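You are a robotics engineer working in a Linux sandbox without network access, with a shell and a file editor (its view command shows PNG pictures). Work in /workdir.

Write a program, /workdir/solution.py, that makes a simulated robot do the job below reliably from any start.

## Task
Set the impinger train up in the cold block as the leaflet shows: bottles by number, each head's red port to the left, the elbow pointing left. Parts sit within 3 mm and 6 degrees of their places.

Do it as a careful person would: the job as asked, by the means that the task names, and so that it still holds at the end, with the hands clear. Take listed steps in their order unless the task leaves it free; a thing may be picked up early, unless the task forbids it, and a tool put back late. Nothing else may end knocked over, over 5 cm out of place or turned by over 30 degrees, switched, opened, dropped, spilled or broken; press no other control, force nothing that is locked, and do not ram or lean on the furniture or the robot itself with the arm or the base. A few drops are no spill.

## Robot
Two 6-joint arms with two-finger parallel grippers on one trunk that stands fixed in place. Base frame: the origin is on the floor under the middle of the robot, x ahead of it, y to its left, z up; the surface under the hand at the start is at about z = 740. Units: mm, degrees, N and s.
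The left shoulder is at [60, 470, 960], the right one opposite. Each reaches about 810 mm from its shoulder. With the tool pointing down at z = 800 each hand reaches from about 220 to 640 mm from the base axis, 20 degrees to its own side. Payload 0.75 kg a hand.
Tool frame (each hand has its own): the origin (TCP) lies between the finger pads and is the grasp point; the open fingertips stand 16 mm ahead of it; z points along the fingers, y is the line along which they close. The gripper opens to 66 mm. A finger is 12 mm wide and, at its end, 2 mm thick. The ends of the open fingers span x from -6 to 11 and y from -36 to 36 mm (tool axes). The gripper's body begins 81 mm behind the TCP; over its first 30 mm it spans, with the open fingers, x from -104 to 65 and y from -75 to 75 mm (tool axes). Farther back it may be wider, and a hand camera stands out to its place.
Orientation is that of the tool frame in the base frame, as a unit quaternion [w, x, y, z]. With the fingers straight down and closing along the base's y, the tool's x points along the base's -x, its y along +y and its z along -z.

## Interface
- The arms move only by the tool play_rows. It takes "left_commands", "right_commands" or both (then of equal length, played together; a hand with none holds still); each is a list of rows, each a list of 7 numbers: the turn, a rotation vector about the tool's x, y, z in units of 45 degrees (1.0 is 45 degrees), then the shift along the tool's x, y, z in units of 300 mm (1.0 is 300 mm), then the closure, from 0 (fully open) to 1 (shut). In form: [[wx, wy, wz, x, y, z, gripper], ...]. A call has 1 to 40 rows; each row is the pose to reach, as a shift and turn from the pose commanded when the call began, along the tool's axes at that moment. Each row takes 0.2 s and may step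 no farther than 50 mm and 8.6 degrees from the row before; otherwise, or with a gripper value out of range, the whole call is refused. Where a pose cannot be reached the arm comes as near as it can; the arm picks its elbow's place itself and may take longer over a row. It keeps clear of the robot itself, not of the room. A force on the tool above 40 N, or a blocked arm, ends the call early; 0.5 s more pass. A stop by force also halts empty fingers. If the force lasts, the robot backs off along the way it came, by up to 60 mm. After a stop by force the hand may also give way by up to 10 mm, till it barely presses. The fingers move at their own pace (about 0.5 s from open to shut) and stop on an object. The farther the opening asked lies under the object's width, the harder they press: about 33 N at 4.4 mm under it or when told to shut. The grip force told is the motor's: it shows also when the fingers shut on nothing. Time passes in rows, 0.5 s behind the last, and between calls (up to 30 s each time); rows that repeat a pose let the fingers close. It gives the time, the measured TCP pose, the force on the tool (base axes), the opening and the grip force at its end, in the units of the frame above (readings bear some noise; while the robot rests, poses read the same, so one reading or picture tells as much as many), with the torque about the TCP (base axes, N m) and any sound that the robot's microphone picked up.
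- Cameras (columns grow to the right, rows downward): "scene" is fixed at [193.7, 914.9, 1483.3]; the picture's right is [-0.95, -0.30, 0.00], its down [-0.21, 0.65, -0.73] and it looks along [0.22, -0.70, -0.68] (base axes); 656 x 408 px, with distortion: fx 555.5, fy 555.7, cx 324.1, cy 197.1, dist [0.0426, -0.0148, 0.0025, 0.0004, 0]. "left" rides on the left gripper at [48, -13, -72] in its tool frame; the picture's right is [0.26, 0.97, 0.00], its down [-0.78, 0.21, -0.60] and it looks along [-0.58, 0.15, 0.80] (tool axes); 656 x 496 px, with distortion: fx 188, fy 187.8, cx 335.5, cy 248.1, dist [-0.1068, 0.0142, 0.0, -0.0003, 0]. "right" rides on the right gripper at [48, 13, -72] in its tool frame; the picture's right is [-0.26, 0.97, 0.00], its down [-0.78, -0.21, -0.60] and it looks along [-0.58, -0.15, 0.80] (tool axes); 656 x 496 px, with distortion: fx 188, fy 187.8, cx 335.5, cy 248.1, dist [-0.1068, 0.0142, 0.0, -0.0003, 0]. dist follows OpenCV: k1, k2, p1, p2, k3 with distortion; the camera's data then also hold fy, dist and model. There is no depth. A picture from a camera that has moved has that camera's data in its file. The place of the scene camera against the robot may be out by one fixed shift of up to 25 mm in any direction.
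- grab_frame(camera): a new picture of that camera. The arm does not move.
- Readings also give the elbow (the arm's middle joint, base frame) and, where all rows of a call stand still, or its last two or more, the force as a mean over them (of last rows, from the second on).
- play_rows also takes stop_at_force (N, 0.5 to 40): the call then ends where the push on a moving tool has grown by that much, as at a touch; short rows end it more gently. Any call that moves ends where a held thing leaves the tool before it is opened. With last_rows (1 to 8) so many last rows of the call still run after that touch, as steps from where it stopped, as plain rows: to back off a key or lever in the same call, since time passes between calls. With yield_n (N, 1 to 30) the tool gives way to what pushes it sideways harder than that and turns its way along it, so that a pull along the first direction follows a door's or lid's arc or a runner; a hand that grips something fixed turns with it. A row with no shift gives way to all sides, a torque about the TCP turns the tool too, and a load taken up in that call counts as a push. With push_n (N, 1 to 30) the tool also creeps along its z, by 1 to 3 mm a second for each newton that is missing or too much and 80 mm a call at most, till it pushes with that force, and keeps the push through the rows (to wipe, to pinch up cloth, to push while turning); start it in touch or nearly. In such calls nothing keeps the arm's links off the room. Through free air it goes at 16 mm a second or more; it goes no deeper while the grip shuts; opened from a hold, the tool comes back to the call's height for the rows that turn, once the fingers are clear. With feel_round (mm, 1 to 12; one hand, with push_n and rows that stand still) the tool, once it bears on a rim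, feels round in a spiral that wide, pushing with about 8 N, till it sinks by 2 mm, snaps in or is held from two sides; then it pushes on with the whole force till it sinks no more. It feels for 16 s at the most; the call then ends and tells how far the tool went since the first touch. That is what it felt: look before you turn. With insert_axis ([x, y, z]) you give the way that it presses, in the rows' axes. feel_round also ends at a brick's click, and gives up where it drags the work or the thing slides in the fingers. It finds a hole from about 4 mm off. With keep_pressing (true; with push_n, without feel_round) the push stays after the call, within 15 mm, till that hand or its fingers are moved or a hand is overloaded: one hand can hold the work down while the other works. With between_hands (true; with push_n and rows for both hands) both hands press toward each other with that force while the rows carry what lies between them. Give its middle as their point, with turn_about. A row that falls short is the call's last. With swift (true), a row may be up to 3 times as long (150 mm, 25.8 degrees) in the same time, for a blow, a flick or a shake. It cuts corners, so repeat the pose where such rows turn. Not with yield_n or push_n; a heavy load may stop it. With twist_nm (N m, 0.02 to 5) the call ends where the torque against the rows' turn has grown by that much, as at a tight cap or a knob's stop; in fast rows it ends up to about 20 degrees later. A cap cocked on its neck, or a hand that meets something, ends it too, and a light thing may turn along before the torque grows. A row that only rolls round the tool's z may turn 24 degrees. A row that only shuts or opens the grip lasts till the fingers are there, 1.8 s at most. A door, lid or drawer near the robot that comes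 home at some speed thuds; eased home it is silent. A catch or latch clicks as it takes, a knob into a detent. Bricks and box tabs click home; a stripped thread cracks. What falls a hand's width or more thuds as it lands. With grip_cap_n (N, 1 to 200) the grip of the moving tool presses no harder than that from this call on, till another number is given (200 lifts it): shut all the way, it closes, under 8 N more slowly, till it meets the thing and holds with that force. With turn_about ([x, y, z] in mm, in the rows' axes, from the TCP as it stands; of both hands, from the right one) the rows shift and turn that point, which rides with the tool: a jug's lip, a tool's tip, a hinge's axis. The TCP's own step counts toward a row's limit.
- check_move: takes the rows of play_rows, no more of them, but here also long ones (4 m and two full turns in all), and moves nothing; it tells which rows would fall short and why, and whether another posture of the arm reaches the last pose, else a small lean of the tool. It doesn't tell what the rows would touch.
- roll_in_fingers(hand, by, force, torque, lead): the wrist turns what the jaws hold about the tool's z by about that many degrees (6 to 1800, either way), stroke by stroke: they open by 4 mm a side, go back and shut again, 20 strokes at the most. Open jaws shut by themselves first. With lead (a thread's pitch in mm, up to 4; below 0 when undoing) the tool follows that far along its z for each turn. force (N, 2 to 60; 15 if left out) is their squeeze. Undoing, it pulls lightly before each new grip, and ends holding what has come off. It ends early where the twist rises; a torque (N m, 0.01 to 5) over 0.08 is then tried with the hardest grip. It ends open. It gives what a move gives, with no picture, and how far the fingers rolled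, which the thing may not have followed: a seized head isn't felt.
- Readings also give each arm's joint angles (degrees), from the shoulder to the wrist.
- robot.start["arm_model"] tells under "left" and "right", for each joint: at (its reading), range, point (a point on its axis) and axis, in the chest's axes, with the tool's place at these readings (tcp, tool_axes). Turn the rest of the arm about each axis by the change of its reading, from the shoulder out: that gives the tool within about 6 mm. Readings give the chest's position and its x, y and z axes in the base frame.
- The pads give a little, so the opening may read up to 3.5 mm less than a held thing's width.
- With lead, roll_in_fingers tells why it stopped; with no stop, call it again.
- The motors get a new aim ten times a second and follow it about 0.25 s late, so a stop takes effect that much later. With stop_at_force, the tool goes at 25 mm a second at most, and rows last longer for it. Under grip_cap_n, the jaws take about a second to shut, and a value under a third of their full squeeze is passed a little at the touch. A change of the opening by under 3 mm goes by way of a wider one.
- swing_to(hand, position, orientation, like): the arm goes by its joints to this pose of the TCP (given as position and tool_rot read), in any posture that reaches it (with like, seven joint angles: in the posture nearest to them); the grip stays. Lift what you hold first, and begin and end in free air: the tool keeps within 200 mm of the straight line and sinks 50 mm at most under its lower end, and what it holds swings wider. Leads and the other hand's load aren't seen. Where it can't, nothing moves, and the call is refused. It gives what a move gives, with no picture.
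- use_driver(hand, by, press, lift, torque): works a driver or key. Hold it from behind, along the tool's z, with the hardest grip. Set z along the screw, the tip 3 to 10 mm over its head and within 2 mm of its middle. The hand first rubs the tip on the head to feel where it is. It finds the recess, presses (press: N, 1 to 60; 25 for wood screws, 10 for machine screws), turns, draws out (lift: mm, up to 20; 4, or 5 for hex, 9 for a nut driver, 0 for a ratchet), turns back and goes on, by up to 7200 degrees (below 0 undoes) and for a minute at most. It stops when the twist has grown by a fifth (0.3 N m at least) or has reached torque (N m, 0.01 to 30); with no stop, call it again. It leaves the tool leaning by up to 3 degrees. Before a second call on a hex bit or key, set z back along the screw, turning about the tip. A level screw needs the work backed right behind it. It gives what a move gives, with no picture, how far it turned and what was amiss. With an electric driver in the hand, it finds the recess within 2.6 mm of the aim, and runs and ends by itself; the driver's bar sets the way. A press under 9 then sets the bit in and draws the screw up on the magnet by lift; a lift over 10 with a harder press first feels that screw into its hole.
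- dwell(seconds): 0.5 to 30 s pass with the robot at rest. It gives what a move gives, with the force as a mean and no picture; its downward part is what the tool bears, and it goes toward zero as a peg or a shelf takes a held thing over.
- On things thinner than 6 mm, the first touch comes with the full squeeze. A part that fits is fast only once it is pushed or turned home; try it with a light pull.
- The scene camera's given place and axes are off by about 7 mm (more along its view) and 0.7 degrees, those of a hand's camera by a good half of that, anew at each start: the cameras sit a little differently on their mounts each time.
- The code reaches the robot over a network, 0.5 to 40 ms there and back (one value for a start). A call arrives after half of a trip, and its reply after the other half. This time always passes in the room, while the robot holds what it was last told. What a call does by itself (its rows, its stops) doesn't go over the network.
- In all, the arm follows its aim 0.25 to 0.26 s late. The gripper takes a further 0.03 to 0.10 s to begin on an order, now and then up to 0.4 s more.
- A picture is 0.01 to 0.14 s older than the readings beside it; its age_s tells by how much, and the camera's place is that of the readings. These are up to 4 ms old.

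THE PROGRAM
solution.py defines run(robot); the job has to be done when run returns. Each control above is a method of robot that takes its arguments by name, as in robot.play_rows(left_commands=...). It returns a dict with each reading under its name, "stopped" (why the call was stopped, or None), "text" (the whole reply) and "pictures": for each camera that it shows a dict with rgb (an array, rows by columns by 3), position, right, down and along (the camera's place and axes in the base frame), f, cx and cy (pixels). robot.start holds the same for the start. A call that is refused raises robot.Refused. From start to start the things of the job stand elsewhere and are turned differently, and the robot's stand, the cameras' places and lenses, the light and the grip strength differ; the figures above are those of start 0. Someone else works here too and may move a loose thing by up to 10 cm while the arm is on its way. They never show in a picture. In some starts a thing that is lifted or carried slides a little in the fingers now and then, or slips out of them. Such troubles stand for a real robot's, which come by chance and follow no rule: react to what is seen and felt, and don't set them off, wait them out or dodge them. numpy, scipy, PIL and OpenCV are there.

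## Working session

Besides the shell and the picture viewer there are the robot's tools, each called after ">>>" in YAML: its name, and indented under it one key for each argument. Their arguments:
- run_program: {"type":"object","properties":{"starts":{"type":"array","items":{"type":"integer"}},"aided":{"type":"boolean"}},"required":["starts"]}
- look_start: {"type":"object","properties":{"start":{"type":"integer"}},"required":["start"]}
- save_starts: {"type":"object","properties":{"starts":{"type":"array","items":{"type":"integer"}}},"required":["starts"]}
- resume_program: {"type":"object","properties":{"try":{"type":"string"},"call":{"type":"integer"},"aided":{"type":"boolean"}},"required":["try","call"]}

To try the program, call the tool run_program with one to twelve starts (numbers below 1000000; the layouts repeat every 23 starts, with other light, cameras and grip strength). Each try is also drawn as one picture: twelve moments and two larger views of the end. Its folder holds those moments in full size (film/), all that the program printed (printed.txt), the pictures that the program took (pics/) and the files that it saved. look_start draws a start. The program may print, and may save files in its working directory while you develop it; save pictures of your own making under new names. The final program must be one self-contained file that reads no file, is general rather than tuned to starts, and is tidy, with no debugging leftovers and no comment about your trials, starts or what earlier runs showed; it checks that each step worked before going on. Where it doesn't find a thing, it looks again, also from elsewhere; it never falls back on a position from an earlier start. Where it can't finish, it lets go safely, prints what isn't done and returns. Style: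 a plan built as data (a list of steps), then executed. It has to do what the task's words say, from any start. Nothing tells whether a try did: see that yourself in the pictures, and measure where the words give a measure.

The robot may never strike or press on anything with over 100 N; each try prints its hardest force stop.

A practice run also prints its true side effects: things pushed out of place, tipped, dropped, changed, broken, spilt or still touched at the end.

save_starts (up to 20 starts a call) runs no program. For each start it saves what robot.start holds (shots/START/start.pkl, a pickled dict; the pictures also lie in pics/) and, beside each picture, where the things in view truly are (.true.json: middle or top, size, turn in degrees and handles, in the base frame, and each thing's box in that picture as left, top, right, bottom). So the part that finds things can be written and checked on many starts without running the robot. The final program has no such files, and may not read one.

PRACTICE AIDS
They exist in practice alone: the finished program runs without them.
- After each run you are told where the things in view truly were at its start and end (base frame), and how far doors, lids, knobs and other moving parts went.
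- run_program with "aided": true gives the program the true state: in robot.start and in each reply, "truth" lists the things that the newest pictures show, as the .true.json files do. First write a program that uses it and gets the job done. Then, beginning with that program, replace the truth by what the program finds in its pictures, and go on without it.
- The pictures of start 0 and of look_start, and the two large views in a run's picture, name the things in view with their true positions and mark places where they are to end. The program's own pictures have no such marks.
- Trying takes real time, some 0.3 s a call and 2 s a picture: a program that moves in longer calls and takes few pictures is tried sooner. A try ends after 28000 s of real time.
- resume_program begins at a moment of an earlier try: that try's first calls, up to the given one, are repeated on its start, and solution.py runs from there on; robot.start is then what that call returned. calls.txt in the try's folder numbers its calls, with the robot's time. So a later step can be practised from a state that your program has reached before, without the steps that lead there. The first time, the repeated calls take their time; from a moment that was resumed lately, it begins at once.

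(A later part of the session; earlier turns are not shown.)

```bash
cd /workdir && cut -c1-170 runs/012_start0/diary.txt | head -150
```

```text
   0.0 #0 swing left
   1.8 #1 swing right
  44.5 #28 lacking []
  44.5 #28 search []
  44.5 #28 ===== ice pack into slot 1 cpu 19
  44.5 #28 route 1.1 left h5 o34 [351. 226. 740.] tilt 0 pitch 0 [[0.0, 0.0, 55.0]]
  68.6 #31   look colk:0.99/271(0.5,0.0) icek:1.00/51(0.9,0.0)
  74.2 #36   trim 4 [-0.8  0.6  0.5] -> [-0.4  0.8 -1.3] 0.7 deg
  74.2 #37   look colk:0.98/257(0.1,0.0) icek:1.00/46(0.2,0.0)
  76.6 #39   trim 1 [-0.8  0.3 -2.5] -> [-0.8  0.3 -0.1] 0.5 deg
  79.0 #40   shut 20 19.1
  80.7 #42   look *icek:0.94/35(0.5,0.7) colk:0.99/198(0.2,0.0)
  80.7 #42 route 0.5 left h5 o34 [354. 225. 797.] tilt 1 pitch 1 [[0.0, 0.0, 55.0]]
  87.0 #44   look *icek:?0.70/20(0.0,0.0) colk:1.00/195(0.6,0.2)
  88.4 #45   trim 0 [-0.4 -0.4 -0.6] -> [-0.4 -0.4 -0.6] 0.3 deg
  88.4 #46   look *icek:?0.80/20(0.0,0.0) colk:1.00/141(0.2,0.0)
  90.7 #48   trim 2 [-0.2 -0.3 -0.9] -> [-0.1  0.2  1. ] 0.2 deg
  90.7 #48   push_home pitch 0 q [ 19.  40.  69.   0.  70. 101.]
  93.2 #49     line [-0.4 -0.4 -1.4 -0.1  0.2  0.2] F [-0.3, 0.2, 6.0] 
  94.5 #50     press 5 [-0.6 -0.3 -0.7 -0.2  0.3  0.3] F [3.5, -0.7, 14.6] 
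  98.3 #54   look colk:1.00/225(0.5,0.1) icek:1.00/50(0.6,0.5)
  98.3 #54   SEAT [0.  0.6 0.7] 0.7 deg
  98.3 #54 ===== ice pack into slot 2 cpu 21
  98.3 #54 route 1.1 left h5 o34 [553. 478. 740.] tilt 0 pitch 0 [[0.0, 0.0, 55.0]]
 105.5 #56   look colk:1.00/105(0.3,0.1) icek:1.00/50(0.3,0.1)
 107.4 #57   trim 0 [-0.4 -0.6 -0.5] -> [-0.4 -0.6 -0.5] 0.5 deg
 107.4 #58   look colk:0.95/80(0.5,0.0) icek:0.95/57(0.3,0.1)
 111.6 #62   trim 3 [ 1.7 -0.1  3.6] -> [-0.6  0.6 -0. ] 0.4 deg
 113.7 #63   shut 20 19.4
 115.4 #65   look *icek:0.98/44(1.0,0.5) colk:1.00/25(0.3,0.0)
 115.4 #65 route 0.4 left h5 o34 [552. 476. 792.] tilt 1 pitch 1 [[0.0, 0.0, 55.0]]
 123.8 #67   look *icek:?0.59/41(0.0,0.0) colk:0.92/207(0.8,0.1)
 128.1 #71   trim 3 [ 2.1 -1.4  2.4] -> [-0.5 -0.5  0.6] 0.3 deg
 128.1 #72   look *icek:0.77/40(0.5,0.4) colk:0.90/175(0.1,0.0)
 134.9 #79   trim 7 [-0.5 -0.6  0.6] -> [-0.   0.7  1.3] 0.2 deg
 134.9 #79   push_home pitch 1 q [ 34.  51.  50.   0.  79. 115.]
 137.5 #80     line [-0.1 -0.2 -3.2 -0.2 -0.   0. ] F [4.2, -2.8, 9.6] 
 138.8 #81     press 5 [-0.4 -0.1 -3.  -0.   0.4  0.1] F [4.3, -2.4, 16.6] 
 141.3 #82     press 8 [-0.4 -0.2 -2.9 -0.   0.4  0.1] F [4.6, -3.0, 23.1] 
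 143.9 #83     press 12 [-0.8  0.2 -2.4  0.2  0.5  0.1] F [2.8, -2.0, 29.8] 
 147.6 #87   look colk:0.93/267(0.1,0.0) icek:1.00/52(1.0,0.8)
 147.6 #87   SEAT [0.8 1.4 2.4] 1.4 deg
 147.6 #87 route 1.3 left h5 o34 [535. 152. 752.] tilt 1 pitch 1 [[0.0, 0.0, 55.0]]
 149.3 #89   look colk:0.93/270(0.1,0.0) icek:1.00/53(0.1,0.1)
 153.0 #92   trim 2 [-0.8 -1.  -0.2] -> [-0.1  0.4  0.4] 0.2 deg
 153.0 #93   look colk:0.84/249(0.1,0.0) icek:0.86/50(0.2,0.2)
 158.3 #98   trim 4 [ 1.6 -0.3  0.7] -> [-1.4  0.5 -0.7] 1.1 deg
 160.7 #99   shut 20 19.8
 162.4 #101   look *icek:0.76/42(0.7,1.2) colk:0.92/179(0.2,0.0)
 162.4 #101 route 0.4 left h5 o34 [533. 154. 802.] tilt 0 pitch 2 [[0.0, 0.0, 55.0]]
 164.2 #103   look *icek:0.68/41(0.8,1.1) colk:0.91/179(0.1,0.0)
 168.5 #107   trim 3 [ 0.6 -0.6  1.5] -> [0.6 0.1 0.2] 0.3 deg
 168.5 #108   look *icek:0.90/40(0.2,0.2) colk:0.88/178(0.3,0.0)
 175.2 #115   trim 7 [0.7 0.1 0.4] -> [ 1.  -1.3  1.8] 0.5 deg
 175.2 #115   push_home pitch 3 q [ 33.  49.  53.   1.  76. 115.]
 177.7 #116     line [-0.7 -1.2 -1.6  0.  -0.   0. ] F [0.8, -1.3, 4.1] 
 179.0 #117     press 5 [-0.4 -0.2 -0.3  0.1  0.2  0.1] F [5.5, -2.8, 14.1] 
 182.8 #121   look colk:0.93/243(0.2,0.0) icek:0.96/53(1.1,1.8)
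 182.8 #121   SEAT [-1.5  0.8  0.2] 1.7 deg
 182.8 #121 ===== bottle 1 into well 1 cpu 25
 182.8 #121 route 0.7 left h0 o56 [332. 456. 742.] tilt 1 pitch 14 [[0.0, 0.0, 55.0]]
 191.5 #124   look colk:0.98/127(1.4,0.2) bot1:0.94/48(1.1,0.8)
 195.1 #127   trim 2 [-0.7 -0.1 -1.9] -> [-0.9 -0.3  0.1] 0.8 deg
 195.1 #128   look colk:0.96/179(0.5,0.1) bot1:0.98/65(0.3,0.3)
 197.7 #130   trim 1 [-1.8 -0.6 -1.6] -> [-0.7 -0.5 -0.2] 0.3 deg
 200.1 #131   shut 42 40.7
 202.6 #132 TROUBLE in line the left arm stopped: stopped in row 6 (left hand): the held thing left the tool; the commanded pose is now the measured one
 202.6 #132 TROUBLE in pick_up the left arm stopped: stopped in row 6 (left hand): the held thing left the tool; the commanded pose is now the measured one
 202.6 #132 LOSE bottle 1
 202.6 #132 search ['bottle 1']
 202.6 #132 swing left
 212.0 #139 lacking []
 212.0 #139 route 4.5 left h0 o56 [470. 568. 759.] tilt 89 pitch 44 [[0.0, 0.0, 115.0]]
 220.2 #142   look colk:0.97/65(0.9,0.1) bot1:1.00/47(0.6,0.4)
 225.8 #147   trim 4 [-4.   2.2 -1.7] -> [ 0.6 -0.5  0.6] 0.3 deg
 225.8 #148   look colk:0.78/49(1.1,0.1) bot1:0.97/37(0.4,0.1)
 230.9 #153   trim 4 [-4.3  0.6 -2.7] -> [-3.4  0.  -3.4] 1.0 deg
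 233.1 #154   shut 42 40.7
 235.8 #156   look *bot1:0.73/47(0.7,0.8) colk:?0.87/15(0.0,0.0) bot4:NO0.11/35(0.0,0.0)
 235.8 #156 route 1.1 left h0 o56 [473. 562. 880.] tilt 90 pitch 45 [[0.0, 0.0, 115.0]]
 246.2 #159   look *bot1:0.73/50(0.2,0.2) colk:1.00/34(0.8,0.0)
 250.4 #163   trim 3 [-1.5  2.5 -0. ] -> [1.  0.8 0.7] 0.4 deg
 250.4 #164   look *bot1:0.71/56(0.3,0.2) colk:1.00/29(0.2,0.0)
 257.2 #171   trim 7 [0.9 0.7 0.9] -> [-0.1  0.1 -0.5] 0.3 deg
 257.2 #171   push_home pitch 45 q [ 32.  17. 118. -72.  36. -68.]
 259.7 #172     line [-0.1 -0.1 -0.6  0.2  0.2 -0.2] F [0.5, -0.8, 1.4] 
 261.0 #173     press 5 [ 4.2  0.4  4.5  0.6 -0.6 -0.5] F [3.7, -0.9, 9.0] 
 264.8 #177   look colk:0.97/69(0.2,0.1) bot1:0.68/133(4.1,15.6)
 264.8 #177   SEAT [  4.1 -13.9  -3.2] 16.3 deg
 264.8 #177 route 4.4 left h0 o56 [490. 333. 746.] tilt 16 pitch 13 [[0.0, 0.0, 115.0]]
 272.9 #179   look colk:0.96/118(0.6,0.1) icek:NO0.33/46(0.0,0.0) bot1:0.75/130(2.1,1.4)
 278.6 #184   trim 4 [-0.9  0.3  0.3] -> [1.4 1.3 0.9] 0.3 deg
 278.6 #185   look colk:0.93/86(0.2,0.0) icek:NO0.27/78(0.0,0.0) bot1:0.69/136(0.5,0.5)
 283.9 #190   trim 4 [-1.  -1.  -0.1] -> [-2.1  0.1 -1.6] 0.1 deg
 286.0 #191   shut 42 40.7
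 288.7 #193   look *bot1:0.66/129(1.0,1.1) colk:1.00/161(0.8,0.1)
 288.7 #193 route 0.1 left h0 o56 [489. 334. 857.] tilt 19 pitch 14 [[0.0, 0.0, 115.0]]
 291.2 #195   look *bot1:0.76/135(0.2,0.0) colk:1.00/153(0.1,0.0)
 293.6 #197   trim 1 [ 0.  -1.2 -0.8] -> [ 0.5 -0.5  0.3] 0.5 deg
 293.6 #198   look *bot1:0.75/140(0.2,0.4) colk:0.97/125(0.1,0.0)
 300.3 #205   trim 7 [ 1.4 -0.7  0.6] -> [-0.3  0.3 -0.3] 0.5 deg
 300.3 #205   push_home pitch 16 q [ 15.  18. 102.   8.  45. -27.]
 302.9 #206     line [-1.2 -1.  -4.   0.   0.5 -0.2] F [0.6, -0.1, 0.1] 
 304.2 #207     press 5 [ 5.1 -3.5  2.1 -0.4 -0.6  0. ] F [3.3, -0.2, 10.6] 
 307.9 #211   look colk:1.00/123(0.2,0.0) bot1:NO0.12/68(0.0,0.0)
 307.9 #211   SEAT [-2.8 -6.1 -1.7] 0.8 deg
```

```bash
cd /workdir && grep -E "=====|SEAT|press|line|push_home|route" runs/012_start7/diary.txt | cut -c1-150
```

```text
  45.0 #28 ===== ice pack into slot 1 cpu 27
  45.0 #28 route 1.1 left h5 o34 [331. 230. 740.] tilt 0 pitch 0 [[0.0, 0.0, 55.0]]
  89.6 #42 route 0.7 left h5 o34 [329. 231. 798.] tilt 1 pitch 1 [[0.0, 0.0, 55.0]]
 104.7 #56   push_home pitch 1 q [ 27.  38.  74.   1.  69. 123.]
 107.1 #57     line [ 0.7 -0.4 -0.8  0.1 -0.1  0. ] F [-3.4, 1.4, 3.6] 
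 108.4 #58     press 5 [ 0.1 -0.3 -0.6  0.1  0.1  0. ] F [2.7, -1.1, 16.7] 
 112.1 #62   SEAT [-0.2 -0.4  0.7] 0.4 deg
 112.1 #62 ===== ice pack into slot 2 cpu 29
 112.1 #62 route 1.2 left h5 o34 [556. 437. 740.] tilt 0 pitch 15 [[0.0, 0.0, 55.0]]
 125.8 #74 route 0.8 left h5 o34 [551. 437. 793.] tilt 0 pitch 15 [[0.0, 0.0, 55.0]]
 143.9 #88   push_home pitch 14 q [ 36.  50.  51.  10.  69. -51.]
 146.5 #89     line [ 0.5 -0.  -1.8  0.  -0.1 -0.1] F [1.4, 0.3, 9.2] 
 148.0 #90     press 5 [ 0.5 -0.3 -1.8 -0.1  0.1  0. ] F [-1.6, 0.9, 15.9] 
 150.6 #91     press 8 [ 0.4 -0.6 -1.6 -0.3  0.4  0.2] F [0.0, -0.2, 22.8] 
 153.1 #92     press 12 [-0.2 -1.  -1.3 -0.5  0.9  0.3] F [3.6, -3.6, 31.9] 
 157.2 #96   SEAT [-1.6  2.   1.5] 1.9 deg
 157.2 #96 route 1.5 left h5 o34 [524.  96. 751.] tilt 2 pitch 14 [[0.0, 0.0, 55.0]]
 173.2 #111 route 0.4 left h5 o34 [521.  95. 800.] tilt 0 pitch 14 [[0.0, 0.0, 55.0]]
 185.8 #125   push_home pitch 15 q [ 36.  50.  52.  11.  68. -52.]
 188.3 #126     line [-0.4 -0.3 -1.2  0.   0.1 -0.1] F [-0.6, -0.5, 5.3] 
 189.9 #127     press 5 [-0.6 -0.2 -1.  -0.   0.2  0.1] F [2.6, -3.0, 17.6] 
 192.4 #128     press 8 [-0.7 -0.4 -0.9 -0.2  0.5  0. ] F [-0.6, -0.7, 22.8] 
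 195.0 #129     press 12 [-0.7 -1.3 -0.6 -0.8  0.9  0.1] F [2.1, -2.5, 30.5] 
 199.0 #133   SEAT [-2.3  1.   1. ] 1.4 deg
 199.0 #133 route 1.6 left h5 o34 [523.  96. 750.] tilt 1 pitch 14 [[0.0, 0.0, 55.0]]
 216.3 #149 route 0.4 left h5 o34 [522.  96. 798.] tilt 1 pitch 15 [[0.0, 0.0, 55.0]]
 226.3 #160   push_home pitch 15 q [ 36.  50.  52.  12.  67. -53.]
 228.9 #161     line [ 0.3 -0.3 -1.  -0.   0.2 -0.1] F [0.2, 0.4, 5.0] 
 230.4 #162     press 5 [ 0.2 -0.2 -0.8 -0.1  0.2 -0. ] F [1.3, -2.6, 15.8] 
 234.2 #166   SEAT [-1.1  1.4  1. ] 1.4 deg
 234.2 #166 ===== bottle 1 into well 1 cpu 34
 234.2 #166 route 0.7 left h0 o56 [283. 493. 741.] tilt 1 pitch 14 [[0.0, 0.0, 55.0]]
 253.0 #179 route 0.1 left h0 o56 [286. 492. 799.] tilt 1 pitch 15 [[0.0, 0.0, 55.0]]
 268.4 #191   push_home pitch 15 q [ 29.  15. 106.  -3.  42.   9.]
 271.2 #192     line [-16.8   9.4 -22.6   2.    3.4   0.2] F [-2.0, 0.6, 21.7] 
 272.3 #193     press 5 [-13.8   8.3 -20.1   1.8   2.8   0.3] F [-1.1, 0.9, 15.1] 
 274.9 #194     press 8 [ 0.3 -2.6 -3.9  0.2  0.2 -0.1] F [2.3, 0.1, 7.8] 
 277.6 #195     press 12 [ 1.  -1.8 -2.4  0.6  0.1 -0.5] F [7.9, -4.0, 20.7] 
 281.7 #199   SEAT [-0.2  0.3  1.8] 0.4 deg
 281.7 #199 ===== bottle 2 into well 2 cpu 38
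 281.7 #199 route 0.7 left h0 o56 [353. 371. 741.] tilt 0 pitch 15 [[0.0, 0.0, 55.0]]
 299.1 #211 route 0.2 left h0 o56 [353. 371. 801.] tilt 0 pitch 14 [[0.0, 0.0, 55.0]]
 319.3 #225   push_home pitch 15 q [ 41.  31.  81. -16.  70.  98.]
 321.9 #226     line [-0.3 -0.2 -1.5  0.1  0.3  0. ] F [-2.1, 2.6, 4.2] 
 323.2 #227     press 5 [-0.6  0.5 -1.3  0.6  0.1 -0.2] F [2.3, -1.4, 15.9] 
 325.5 #228     press 8 [ 0.1  1.5 -0.5  1.2 -0.3 -0.9] F [2.6, -0.9, 21.5] 
 329.4 #232   SEAT [-0.1  0.4  1.7] 0.2 deg
 329.4 #232 ===== bottle 3 into well 3 cpu 40
 329.4 #232 route 0.7 left h0 o56 [279. 375. 741.] tilt 0 pitch 15 [[0.0, 0.0, 55.0]]
 349.2 #246 route 0.2 left h0 o56 [279. 376. 801.] tilt 1 pitch 14 [[0.0, 0.0, 55.0]]
 368.8 #260   push_home pitch 15 q [ 46.  42.  62. -15.  78. 100.]
 371.4 #261     line [ 0.1  0.6 -1.8  0.3 -0.   0.2] F [0.0, -0.3, 5.6] 
 372.7 #262     press 5 [-0.1  0.4 -1.6  0.3 -0.   0.1] F [1.7, -0.7, 17.8] 
 375.1 #263     press 8 [ 0.5  1.6 -0.5  1.  -0.4 -0.4] F [3.1, -1.1, 23.0] 
 379.3 #267   SEAT [0.1 0.7 1.8] 0.4 deg
 379.3 #267 ===== bottle 4 into well 4 cpu 43
 379.3 #267 route 0.7 left h0 o56 [508. 552. 742.] tilt 1 pitch 14 [[0.0, 0.0, 55.0]]
 396.3 #279 route 0.2 left h0 o56 [506. 551. 796.] tilt 0 pitch 14 [[0.0, 0.0, 55.0]]
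 414.1 #293   push_home pitch 15 q [ 42.  45.  56.  11.  69. -48.]
 416.6 #294     line [-0.2  0.2 -2.  -0.   0.1  0.2] F [1.3, -0.9, 8.0] 
 417.9 #295     press 5 [-0.1  0.1 -1.9 -0.1  0.2  0.3] F [-2.2, 0.5, 16.5] 
 420.5 #296     press 8 [-0.7 -0.7 -1.6 -0.5  0.7  0.6] F [2.6, -2.6, 23.9] 
 423.0 #297     press 12 [-1.  -2.1  1.4 -1.   1.2  1. ] F [5.4, -6.2, 29.6] 
 427.1 #301   SEAT [ 1.5 -0.9  1.6] 0.9 deg
 427.1 #301 route 0.9 left h0 o56 [469.  52. 750.] tilt 1 pitch 16 [[0.0, 0.0, 55.0]]
 445.2 #317 route 0.2 left h0 o56 [467.  57. 800.] tilt 1 pitch 15 [[0.0, 0.0, 55.0]]
 458.1 #330   push_home pitch 15 q [ 44.  43.  60.   5.  63. -20.]
 460.6 #331     line [ 0.8  0.5 -1.1 -0.1 -0.2  0.1] F [0.1, 1.3, 4.8] 
 462.2 #332     press 5 [ 0.4  0.7 -0.8  0.2  0.1 -0. ] F [4.0, -3.5, 15.6] 
 466.0 #336   SEAT [ 1.8 -0.1  2.2] 0.8 deg
 466.0 #336 route 0.8 left h0 o56 [470.  52. 751.] tilt 1 pitch 16 [[0.0, 0.0, 55.0]]
 482.6 #350 route 0.2 left h0 o56 [470.  54. 803.] tilt 1 pitch 15 [[0.0, 0.0, 55.0]]
 496.4 #364   push_home pitch 16 q [ 42.  43.  60.   9.  64. -34.]
 498.9 #365     line [ 0.4 -0.  -1.2  0.1  0.1 -0.2] F [0.3, -1.4, 4.4] 
 500.4 #366     press 5 [ 0.1 -0.1 -0.9 -0.1  0.4 -0.2] F [2.1, -1.4, 16.6] 
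 503.0 #367     press 8 [-0.7 -0.4 -0.7 -0.2  0.7 -0. ] F [2.2, -2.9, 23.5] 
 507.0 #371   SEAT [ 1.3 -1.1  1.9] 1.0 deg
```

```bash
cd /workdir && ls && wc -l src/*.py && cat src/s1_geom.py src/s2_shapes.py
```

```text
a1.py
a10.py
a2.py
a3.py
a4.py
a5.py
a6.py
a7.py
a8.py
a9.py
all1.sh
b1.py
b2.py
b3.py
b4.py
b5.py
b6.py
ba.py
base.py
build.py
c1.py
c2.py
c3.py
c4.py
c5.py
c6.py
c7.py
cam.py
dims.py
dv.py
e2.py
e3.py
ed.py
k1.py
lib.py
mount.pkl
p1.py
p2.py
pics
runs
scenes
shots
shots007.pkl
solution.py
src
start0
tr.py
v
views007.pkl
vis0.py
    67 src/dev_job.py
    26 src/dev_rec.py
    13 src/dev_survey.py
   165 src/s1_geom.py
   183 src/s2_shapes.py
   258 src/s3_vision.py
   136 src/s4_models.py
   150 src/s5_belief.py
   173 src/s6_arms.py
   189 src/s7_search.py
   185 src/s8_eyes.py
   110 src/s90_room.py
   244 src/s91_planner.py
    30 src/s92_plan.py
   248 src/s93_job.py
  2177 total
"""Sets the impinger train up in the cold block.

The hand cameras find every part and calibrate both arms against the parts' outlines. Each step
of the plan picks one part, passes it between the hands where reach or its resting pose needs
that, sets it in its place and checks it in a picture. Units: mm, degrees, N.
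"""
import copy
import functools
import heapq
import itertools
from dataclasses import dataclass

import cv2
import numpy as np
from scipy.spatial import ConvexHull, KDTree
from scipy.spatial.transform import Rotation

cv2.setNumThreads(1)
norm = np.linalg.norm
RAD = np.pi / 180
TABLE = 740.0


class Trouble(Exception):
    """Something did not go as planned; the step may be tried anew."""


# ---------------------------------------------------------------- rigid motions

def shift(x=0.0, y=0.0, z=0.0):
    pose = np.eye(4)
    pose[:3, 3] = x, y, z
    return pose


def spin(axis, angle):
    """Turn about the x, y or z axis (0, 1, 2); takes one angle or an array of them."""
    angle = np.asarray(angle, float) * RAD
    pose = np.zeros(angle.shape + (4, 4))
    i, j = (axis + 1) % 3, (axis + 2) % 3
    pose[..., axis, axis] = pose[..., 3, 3] = 1
    pose[..., i, i] = pose[..., j, j] = np.cos(angle)
    pose[..., j, i] = np.sin(angle)
    pose[..., i, j] = -np.sin(angle)
    return pose


def pose_of(twist):
    """Pose from a shift and a rotation vector."""
    pose = shift(*twist[:3])
    pose[:3, :3] = cv2.Rodrigues(np.asarray(twist[3:6], float) * RAD)[0]
    return pose


def poses_of(twists):
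    poses = np.tile(np.eye(4), (len(twists), 1, 1))
    poses[:, :3, :3], poses[:, :3, 3] = Rotation.from_rotvec(twists[:, 3:], degrees=True).as_matrix(), twists[:, :3]
    return poses


def twist_of(pose):
    return np.r_[pose[:3, 3], Rotation.from_matrix(pose[:3, :3]).as_rotvec(degrees=True)]


def inverse(pose):
    out = np.zeros_like(pose)
    out[..., :3, :3] = np.swapaxes(pose[..., :3, :3], -1, -2)
    out[..., :3, 3:] = -out[..., :3, :3] @ pose[..., :3, 3:]
    out[..., 3, 3] = 1
    return out


def moved(pose, points):
    """Points under a pose, or under each of a stack of poses."""
    if pose.ndim == 2:
        return points @ pose[:3, :3].T + pose[:3, 3]
    return points @ np.swapaxes(pose[..., :3, :3], -1, -2) + pose[..., None, :3, 3]


def adjoint(pose):
    """Carries a small twist from a pose's own axes into those of its parent."""
    turn, (x, y, z) = pose[:3, :3], pose[:3, 3]
    out = np.zeros((6, 6))
    out[:3, :3] = out[3:, 3:] = turn
    out[:3, 3:] = np.array([[0, -z, y], [z, 0, -x], [-y, x, 0]]) @ turn * RAD
    return out


def unit(v):
    return v / (norm(v, axis=-1, keepdims=True) + 1e-12)


def angle_between(a, b):
    return np.degrees(np.arccos(np.clip((unit(a) * unit(b)).sum(-1), -1, 1)))


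def frame_along(axis):
    """A rotation whose z is the given axis."""
    z = unit(np.asarray(axis, float))
    x = unit(np.cross((0, 1, 0) if abs(z[1]) < 0.9 else (0, 0, 1), z))
    return np.c_[x, np.cross(z, x), z]


# ---------------------------------------------------------------- the arms' kinematics

HANDS = ("left", "right")
OTHER = {"left": "right", "right": "left"}
SIDE = {"left": 1, "right": -1}
SHOULDER = {hand: np.array([60.0, 470.0 * SIDE[hand], 960.0]) for hand in HANDS}
JOINT_AXES = (2, 1, 1, 2, 1, 2)
LINKS = (shift(), shift(), shift(59.55, 0, 300), shift(z=200), shift(z=100), shift(z=70))
WRIST_TO_TCP = 199.75
JOINT_LOW = np.array([-100.0, -104, 2, -175, 0, -175])
JOINT_HIGH = np.array([100.0, 70, 178, 175, 126, 175])
POINTING_DOWN = spin(1, 180)


def joint_signs(hand):
    return np.array([-SIDE[hand] if axis == 2 else 1 for axis in JOINT_AXES])


def link_frames(hand, q):
    """The six joints' frames and the tool's, for one posture or a stack of them."""
    angles = np.asarray(q) * joint_signs(hand)
    frames, pose = [], shift(*SHOULDER[hand])
    for j, axis in enumerate(JOINT_AXES):
        pose = pose @ LINKS[j] @ spin(axis, angles[..., j])
        frames.append(pose)
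    return frames + [pose @ shift(z=WRIST_TO_TCP - 70)]


def tool_pose(hand, q):
    return link_frames(hand, q)[-1]


def jacobian(hand, q, point):
    """Shift of a point riding with the tool, and the tool's turn, per degree of each joint."""
    frames = link_frames(hand, q)
    axes = np.array([f[:3, a] for f, a in zip(frames, JOINT_AXES)]) * joint_signs(hand)[:, None]
    levers = point - np.array([f[:3, 3] for f in frames[:6]])
    return np.c_[np.cross(axes, levers) * RAD, axes].T


def posture(hand, pose):
    """Joint angles (elbow up) for one tool pose or a stack of them; NaN where out of reach."""
    wrist = pose[..., :3, 3] - WRIST_TO_TCP * pose[..., :3, 2] - SHOULDER[hand]
    upper, crank = np.hypot(59.55, 300), np.arctan2(59.55, 300)
    heading = np.degrees(np.arctan2(wrist[..., 1], wrist[..., 0]))
    with np.errstate(invalid="ignore"):
        bend = np.arccos(((wrist ** 2).sum(-1) - upper ** 2 - 300 ** 2) / (600 * upper))
    lean = np.arctan2(np.hypot(wrist[..., 0], wrist[..., 1]), wrist[..., 2])
    shoulder = np.degrees(lean - np.arctan2(300 * np.sin(bend), upper + 300 * np.cos(bend)) - crank)
    elbow = np.degrees(bend + crank)
    m = spin(1, -shoulder - elbow) @ spin(2, -heading) @ pose
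    wrist_angles = np.degrees([np.arctan2(m[..., 1, 2], m[..., 0, 2]),
                               np.arccos(np.clip(m[..., 2, 2], -1, 1)),
                               np.arctan2(m[..., 2, 1], -m[..., 2, 0])])
    return np.stack([heading, shoulder, elbow, *wrist_angles], -1) * joint_signs(hand)


def joint_room(q):
    """Degrees left to the nearest joint limit, a stretched elbow or a straight wrist."""
    spare = np.array([0, 0, 22, 0, 8, 0])
    room = np.minimum(q - JOINT_LOW - spare, JOINT_HIGH - q).min(-1)
    return np.where(np.isnan(room), -99.0, room)


# ---------------------------------------------------------------- shapes

# GREY may look like anything; PLAIN is known so roughly that no outline is sought next to it.
GREY, BLACK, WHITE, PALE, PLAIN, RED, ORANGE, YELLOW, GREEN, CYAN, BLUE, PURPLE = COLOURS = range(12)


def rod(a, b, radius, colour, form="solid"):
    """A cylinder. Its form is solid, tube if its ends are open, or bend if they don't show."""
    return np.array(a, float), np.array(b, float), radius, colour, form


def upright(z0, z1, radius, colour, x=0.0, y=0.0):
    return rod((x, y, z0), (x, y, z1), radius, colour)


def pipe(path, radius, colour):
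    return [rod(a, b, radius, colour, "bend") for a, b in zip(path, path[1:])]


def arc(x, z, radius, start, end):
    return [(x + radius * np.cos(a), 0, z + radius * np.sin(a))
            for a in np.linspace(start * RAD, end * RAD, 5)]


def box(xs, ys, zs, colour):
    return np.array(list(itertools.product(xs, ys, zs)), float), colour


def hull_faces_and_edges(corners):
    """Planes of a convex body, and its edges as (end, end, plane, plane)."""
    hull = ConvexHull(corners)
    planes, face = np.unique(np.round(hull.equations, 5), axis=0, return_inverse=True)
    face, edges = face.ravel(), []
    for i, (triangle, neighbours) in enumerate(zip(hull.simplices, hull.neighbors)):
        for k, j in enumerate(neighbours):
            if face[i] < face[j]:
                edges.append((*corners[np.delete(triangle, k)], planes[face[i]], planes[face[j]]))
    return planes, edges


class Shape:
    """A rigid union of coloured rods and convex hulls."""

    def __init__(self, rods=(), hulls=(), spacing=2.0):
        self.rods, self.hulls, self.spacing = list(rods), list(hulls), spacing
        self.start = np.array([r[0] for r in rods]).reshape(-1, 3)
        span = np.array([r[1] - r[0] for r in rods]).reshape(-1, 3)
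        self.axis, self.length = unit(span), norm(span, axis=1)
        self.radius = np.array([r[2] for r in rods], float)
        self.colour = np.array([r[3] for r in rods] + [h[1] for h in hulls])
        self.bodies = [hull_faces_and_edges(corners) for corners, _ in hulls]
        most = max([len(planes) for planes, _ in self.bodies], default=1)
        self.planes = np.array([np.resize(p, (most, 4)) for p, _ in self.bodies]).reshape(-1, most, 4)
        reach = self.radius[:, None] * np.sqrt(np.maximum(1 - self.axis ** 2, 0))
        extremes = np.vstack([self.start + k * span + s * reach for k in (0, 1) for s in (-1, 1)]
                             + [corners for corners, _ in hulls])
        self.low, self.high = extremes.min(0), extremes.max(0)
        self.middle, self.size = (self.low + self.high) / 2, norm(self.high - self.low) / 2
        self._prepare_outline()
        self._skins = {}

    def _prepare_outline(self):
        """Points and tangents on rims and edges, and the stations along each rod's flanks."""
        points, tangents, flanks = [np.zeros((0, 3))], [np.zeros((0, 3))], []
        for i, (a, b, radius, colour, form) in enumerate(self.rods):
            if colour == PLAIN:
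                continue
            count = int(self.length[i] / self.spacing + 0.6)
            flanks += [(i, (k + 0.5) / count, side) for k in range(count) for side in (-1, 1)]
            if form != "bend":
                count = max(12, int(2 * np.pi * radius / self.spacing))
                turn = np.arange(count) * 2 * np.pi / count
                ring = np.c_[np.cos(turn), np.sin(turn), 0 * turn] @ frame_along(b - a).T
                points += [a + radius * ring, b + radius * ring]
                tangents += [np.cross(self.axis[i], ring)] * 2
        for (_, edges), (_, colour) in zip(self.bodies, self.hulls):
            for a, b, _, _ in edges if colour != PLAIN else ():
                count = max(1, int(norm(b - a) / self.spacing))
                points.append(a + np.outer((np.arange(count) + 0.5) / count, b - a))
                tangents.append(np.tile(unit(b - a), (count, 1)))
        self.edge_points, self.edge_tangents = np.vstack(points), np.vstack(tangents)
        self.flanks = np.array(flanks).reshape(-1, 3)

    def outline(self, eye):
        """Points and tangents of all lines that may show as an outline from the eye."""
        i, along, side = self.flanks[:, 0].astype(int), self.flanks[:, 1:2], self.flanks[:, 2:]
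        axis, radius = self.axis[i], self.radius[i, None]
        centre = self.start[i] + axis * self.length[i, None] * along
        toward = eye - centre
        toward -= axis * (toward * axis).sum(1, keepdims=True)
        cos = radius / np.maximum(norm(toward, axis=1, keepdims=True), radius)
        toward = unit(toward)
        limb = centre + radius * (cos * toward + side * np.sqrt(1 - cos ** 2) * np.cross(axis, toward))
        return np.vstack([self.edge_points, limb]), np.vstack([self.edge_tangents, axis])

    def cast(self, eye, rays):
        """Distance along each unit ray to the first opaque surface, and that surface's colour."""
        depths = []
        with np.errstate(all="ignore"):
            if self.rods:
                offset = eye - self.start
                height, climb = (offset * self.axis).sum(1), rays @ self.axis.T
                a, b = 1 - climb ** 2, rays @ offset.T - climb * height
                root = np.sqrt(b * b - a * ((offset ** 2).sum(1) - height ** 2 - self.radius ** 2))
                wall_in, wall_out = (-b - root) / a, (-b + root) / a
                ends = -height / climb, (self.length - height) / climb
                end_in, end_out = np.minimum(*ends), np.maximum(*ends)
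                near = np.maximum(wall_in, end_in)
                hit = (near < np.minimum(wall_out, end_out)) & (near > 0)
                depths.append(np.where(hit, near, np.inf))
            if self.hulls:
                flat = self.planes.reshape(-1, 4)
                slope = (rays @ flat[:, :3].T).reshape(len(rays), *self.planes.shape[:2])
                cut = -(self.planes[..., :3] @ eye + self.planes[..., 3]) / slope
                near = np.where(slope < 0, cut, -np.inf).max(2)
                far = np.where(slope >= 0, cut, np.inf).min(2)
                depths.append(np.where((near < far) & (near > 0), near, np.inf))
        depths = np.hstack(depths)
        return depths.min(1), self.colour[depths.argmin(1)]

    def distances(self, points):
        """Signed distance of each point from each rod and hull (a lower bound near corners)."""
        out = []
        if self.rods:
            height = points @ self.axis.T - (self.start * self.axis).sum(1)
            square = (points ** 2).sum(1)[:, None] - 2 * points @ self.start.T + (self.start ** 2).sum(1)
            radial = np.sqrt(np.maximum(square - height ** 2, 0)) - self.radius
            axial = np.abs(height - self.length / 2) - self.length / 2
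            out.append(np.where((radial > 0) & (axial > 0), np.hypot(radial, axial),
                                np.maximum(radial, axial)))
        if self.hulls:
            flat = self.planes.reshape(-1, 4)
            heights = points @ flat[:, :3].T + flat[:, 3]
            out.append(heights.reshape(len(points), *self.planes.shape[:2]).max(2))
        return np.hstack(out)

    def distance(self, points):
        return self.distances(points).min(1)

    def skin(self, spacing):
        """Points on the outer surface about that far apart, with their normals and colours."""
        if spacing not in self._skins:
            patches = [self._rod_skin(r, spacing) for r in self.rods]
            patches += [self._hull_skin(h[0], *b, spacing) for h, b in zip(self.hulls, self.bodies)]
            points, normals = (np.vstack(part) for part in zip(*patches))
            colours = np.repeat(self.colour, [len(p) for p, _ in patches])
            outer = self.distance(points + 0.3 * normals) > 0.1
            self._skins[spacing] = points[outer], normals[outer], colours[outer]
        return self._skins[spacing]

    @staticmethod
    def _rod_skin(cylinder, spacing):
        a, b, radius, _, form = cylinder
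        axes = frame_along(b - a)

        def ring(r):
            turn = np.linspace(0, 2 * np.pi, max(6, int(2 * np.pi * r / spacing) + 1), endpoint=False)
            return np.c_[np.cos(turn), np.sin(turn), 0 * turn] @ axes.T

        stations = np.linspace(a, b, int(norm(b - a) / spacing) + 2)
        points = [centre + radius * ring(radius) for centre in stations]
        normals = [ring(radius)] * len(stations)
        for r in np.arange(radius - spacing / 2, 0, -spacing) if form == "solid" else ():
            points += [a + r * ring(r), b + r * ring(r)]
            normals += [0 * ring(r) - axes[:, 2], 0 * ring(r) + axes[:, 2]]
        return np.vstack(points), np.vstack(normals)

    @staticmethod
    def _hull_skin(corners, planes, edges, spacing):
        points, normals = [], []
        for a, b, first, second in edges:
            points.append(np.linspace(a, b, int(norm(b - a) / spacing) + 2))
            normals.append(0 * points[-1] + unit(first[:3] + second[:3]))
        for plane in planes:
            axes = frame_along(plane[:3])
            flat = corners @ axes
            u, v = (np.arange(lo + spacing / 2, hi, spacing) for lo, hi in zip(flat.min(0)[:2], flat.max(0)))
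            grid = np.array([(x, y, -plane[3]) for x in u for y in v]).reshape(-1, 3) @ axes.T
            points.append(grid[(grid @ planes[:, :3].T + planes[:, 3]).max(1, initial=-1) < 0.05])
            normals.append(0 * points[-1] + plane[:3])
        return np.vstack(points), np.vstack(normals)
```

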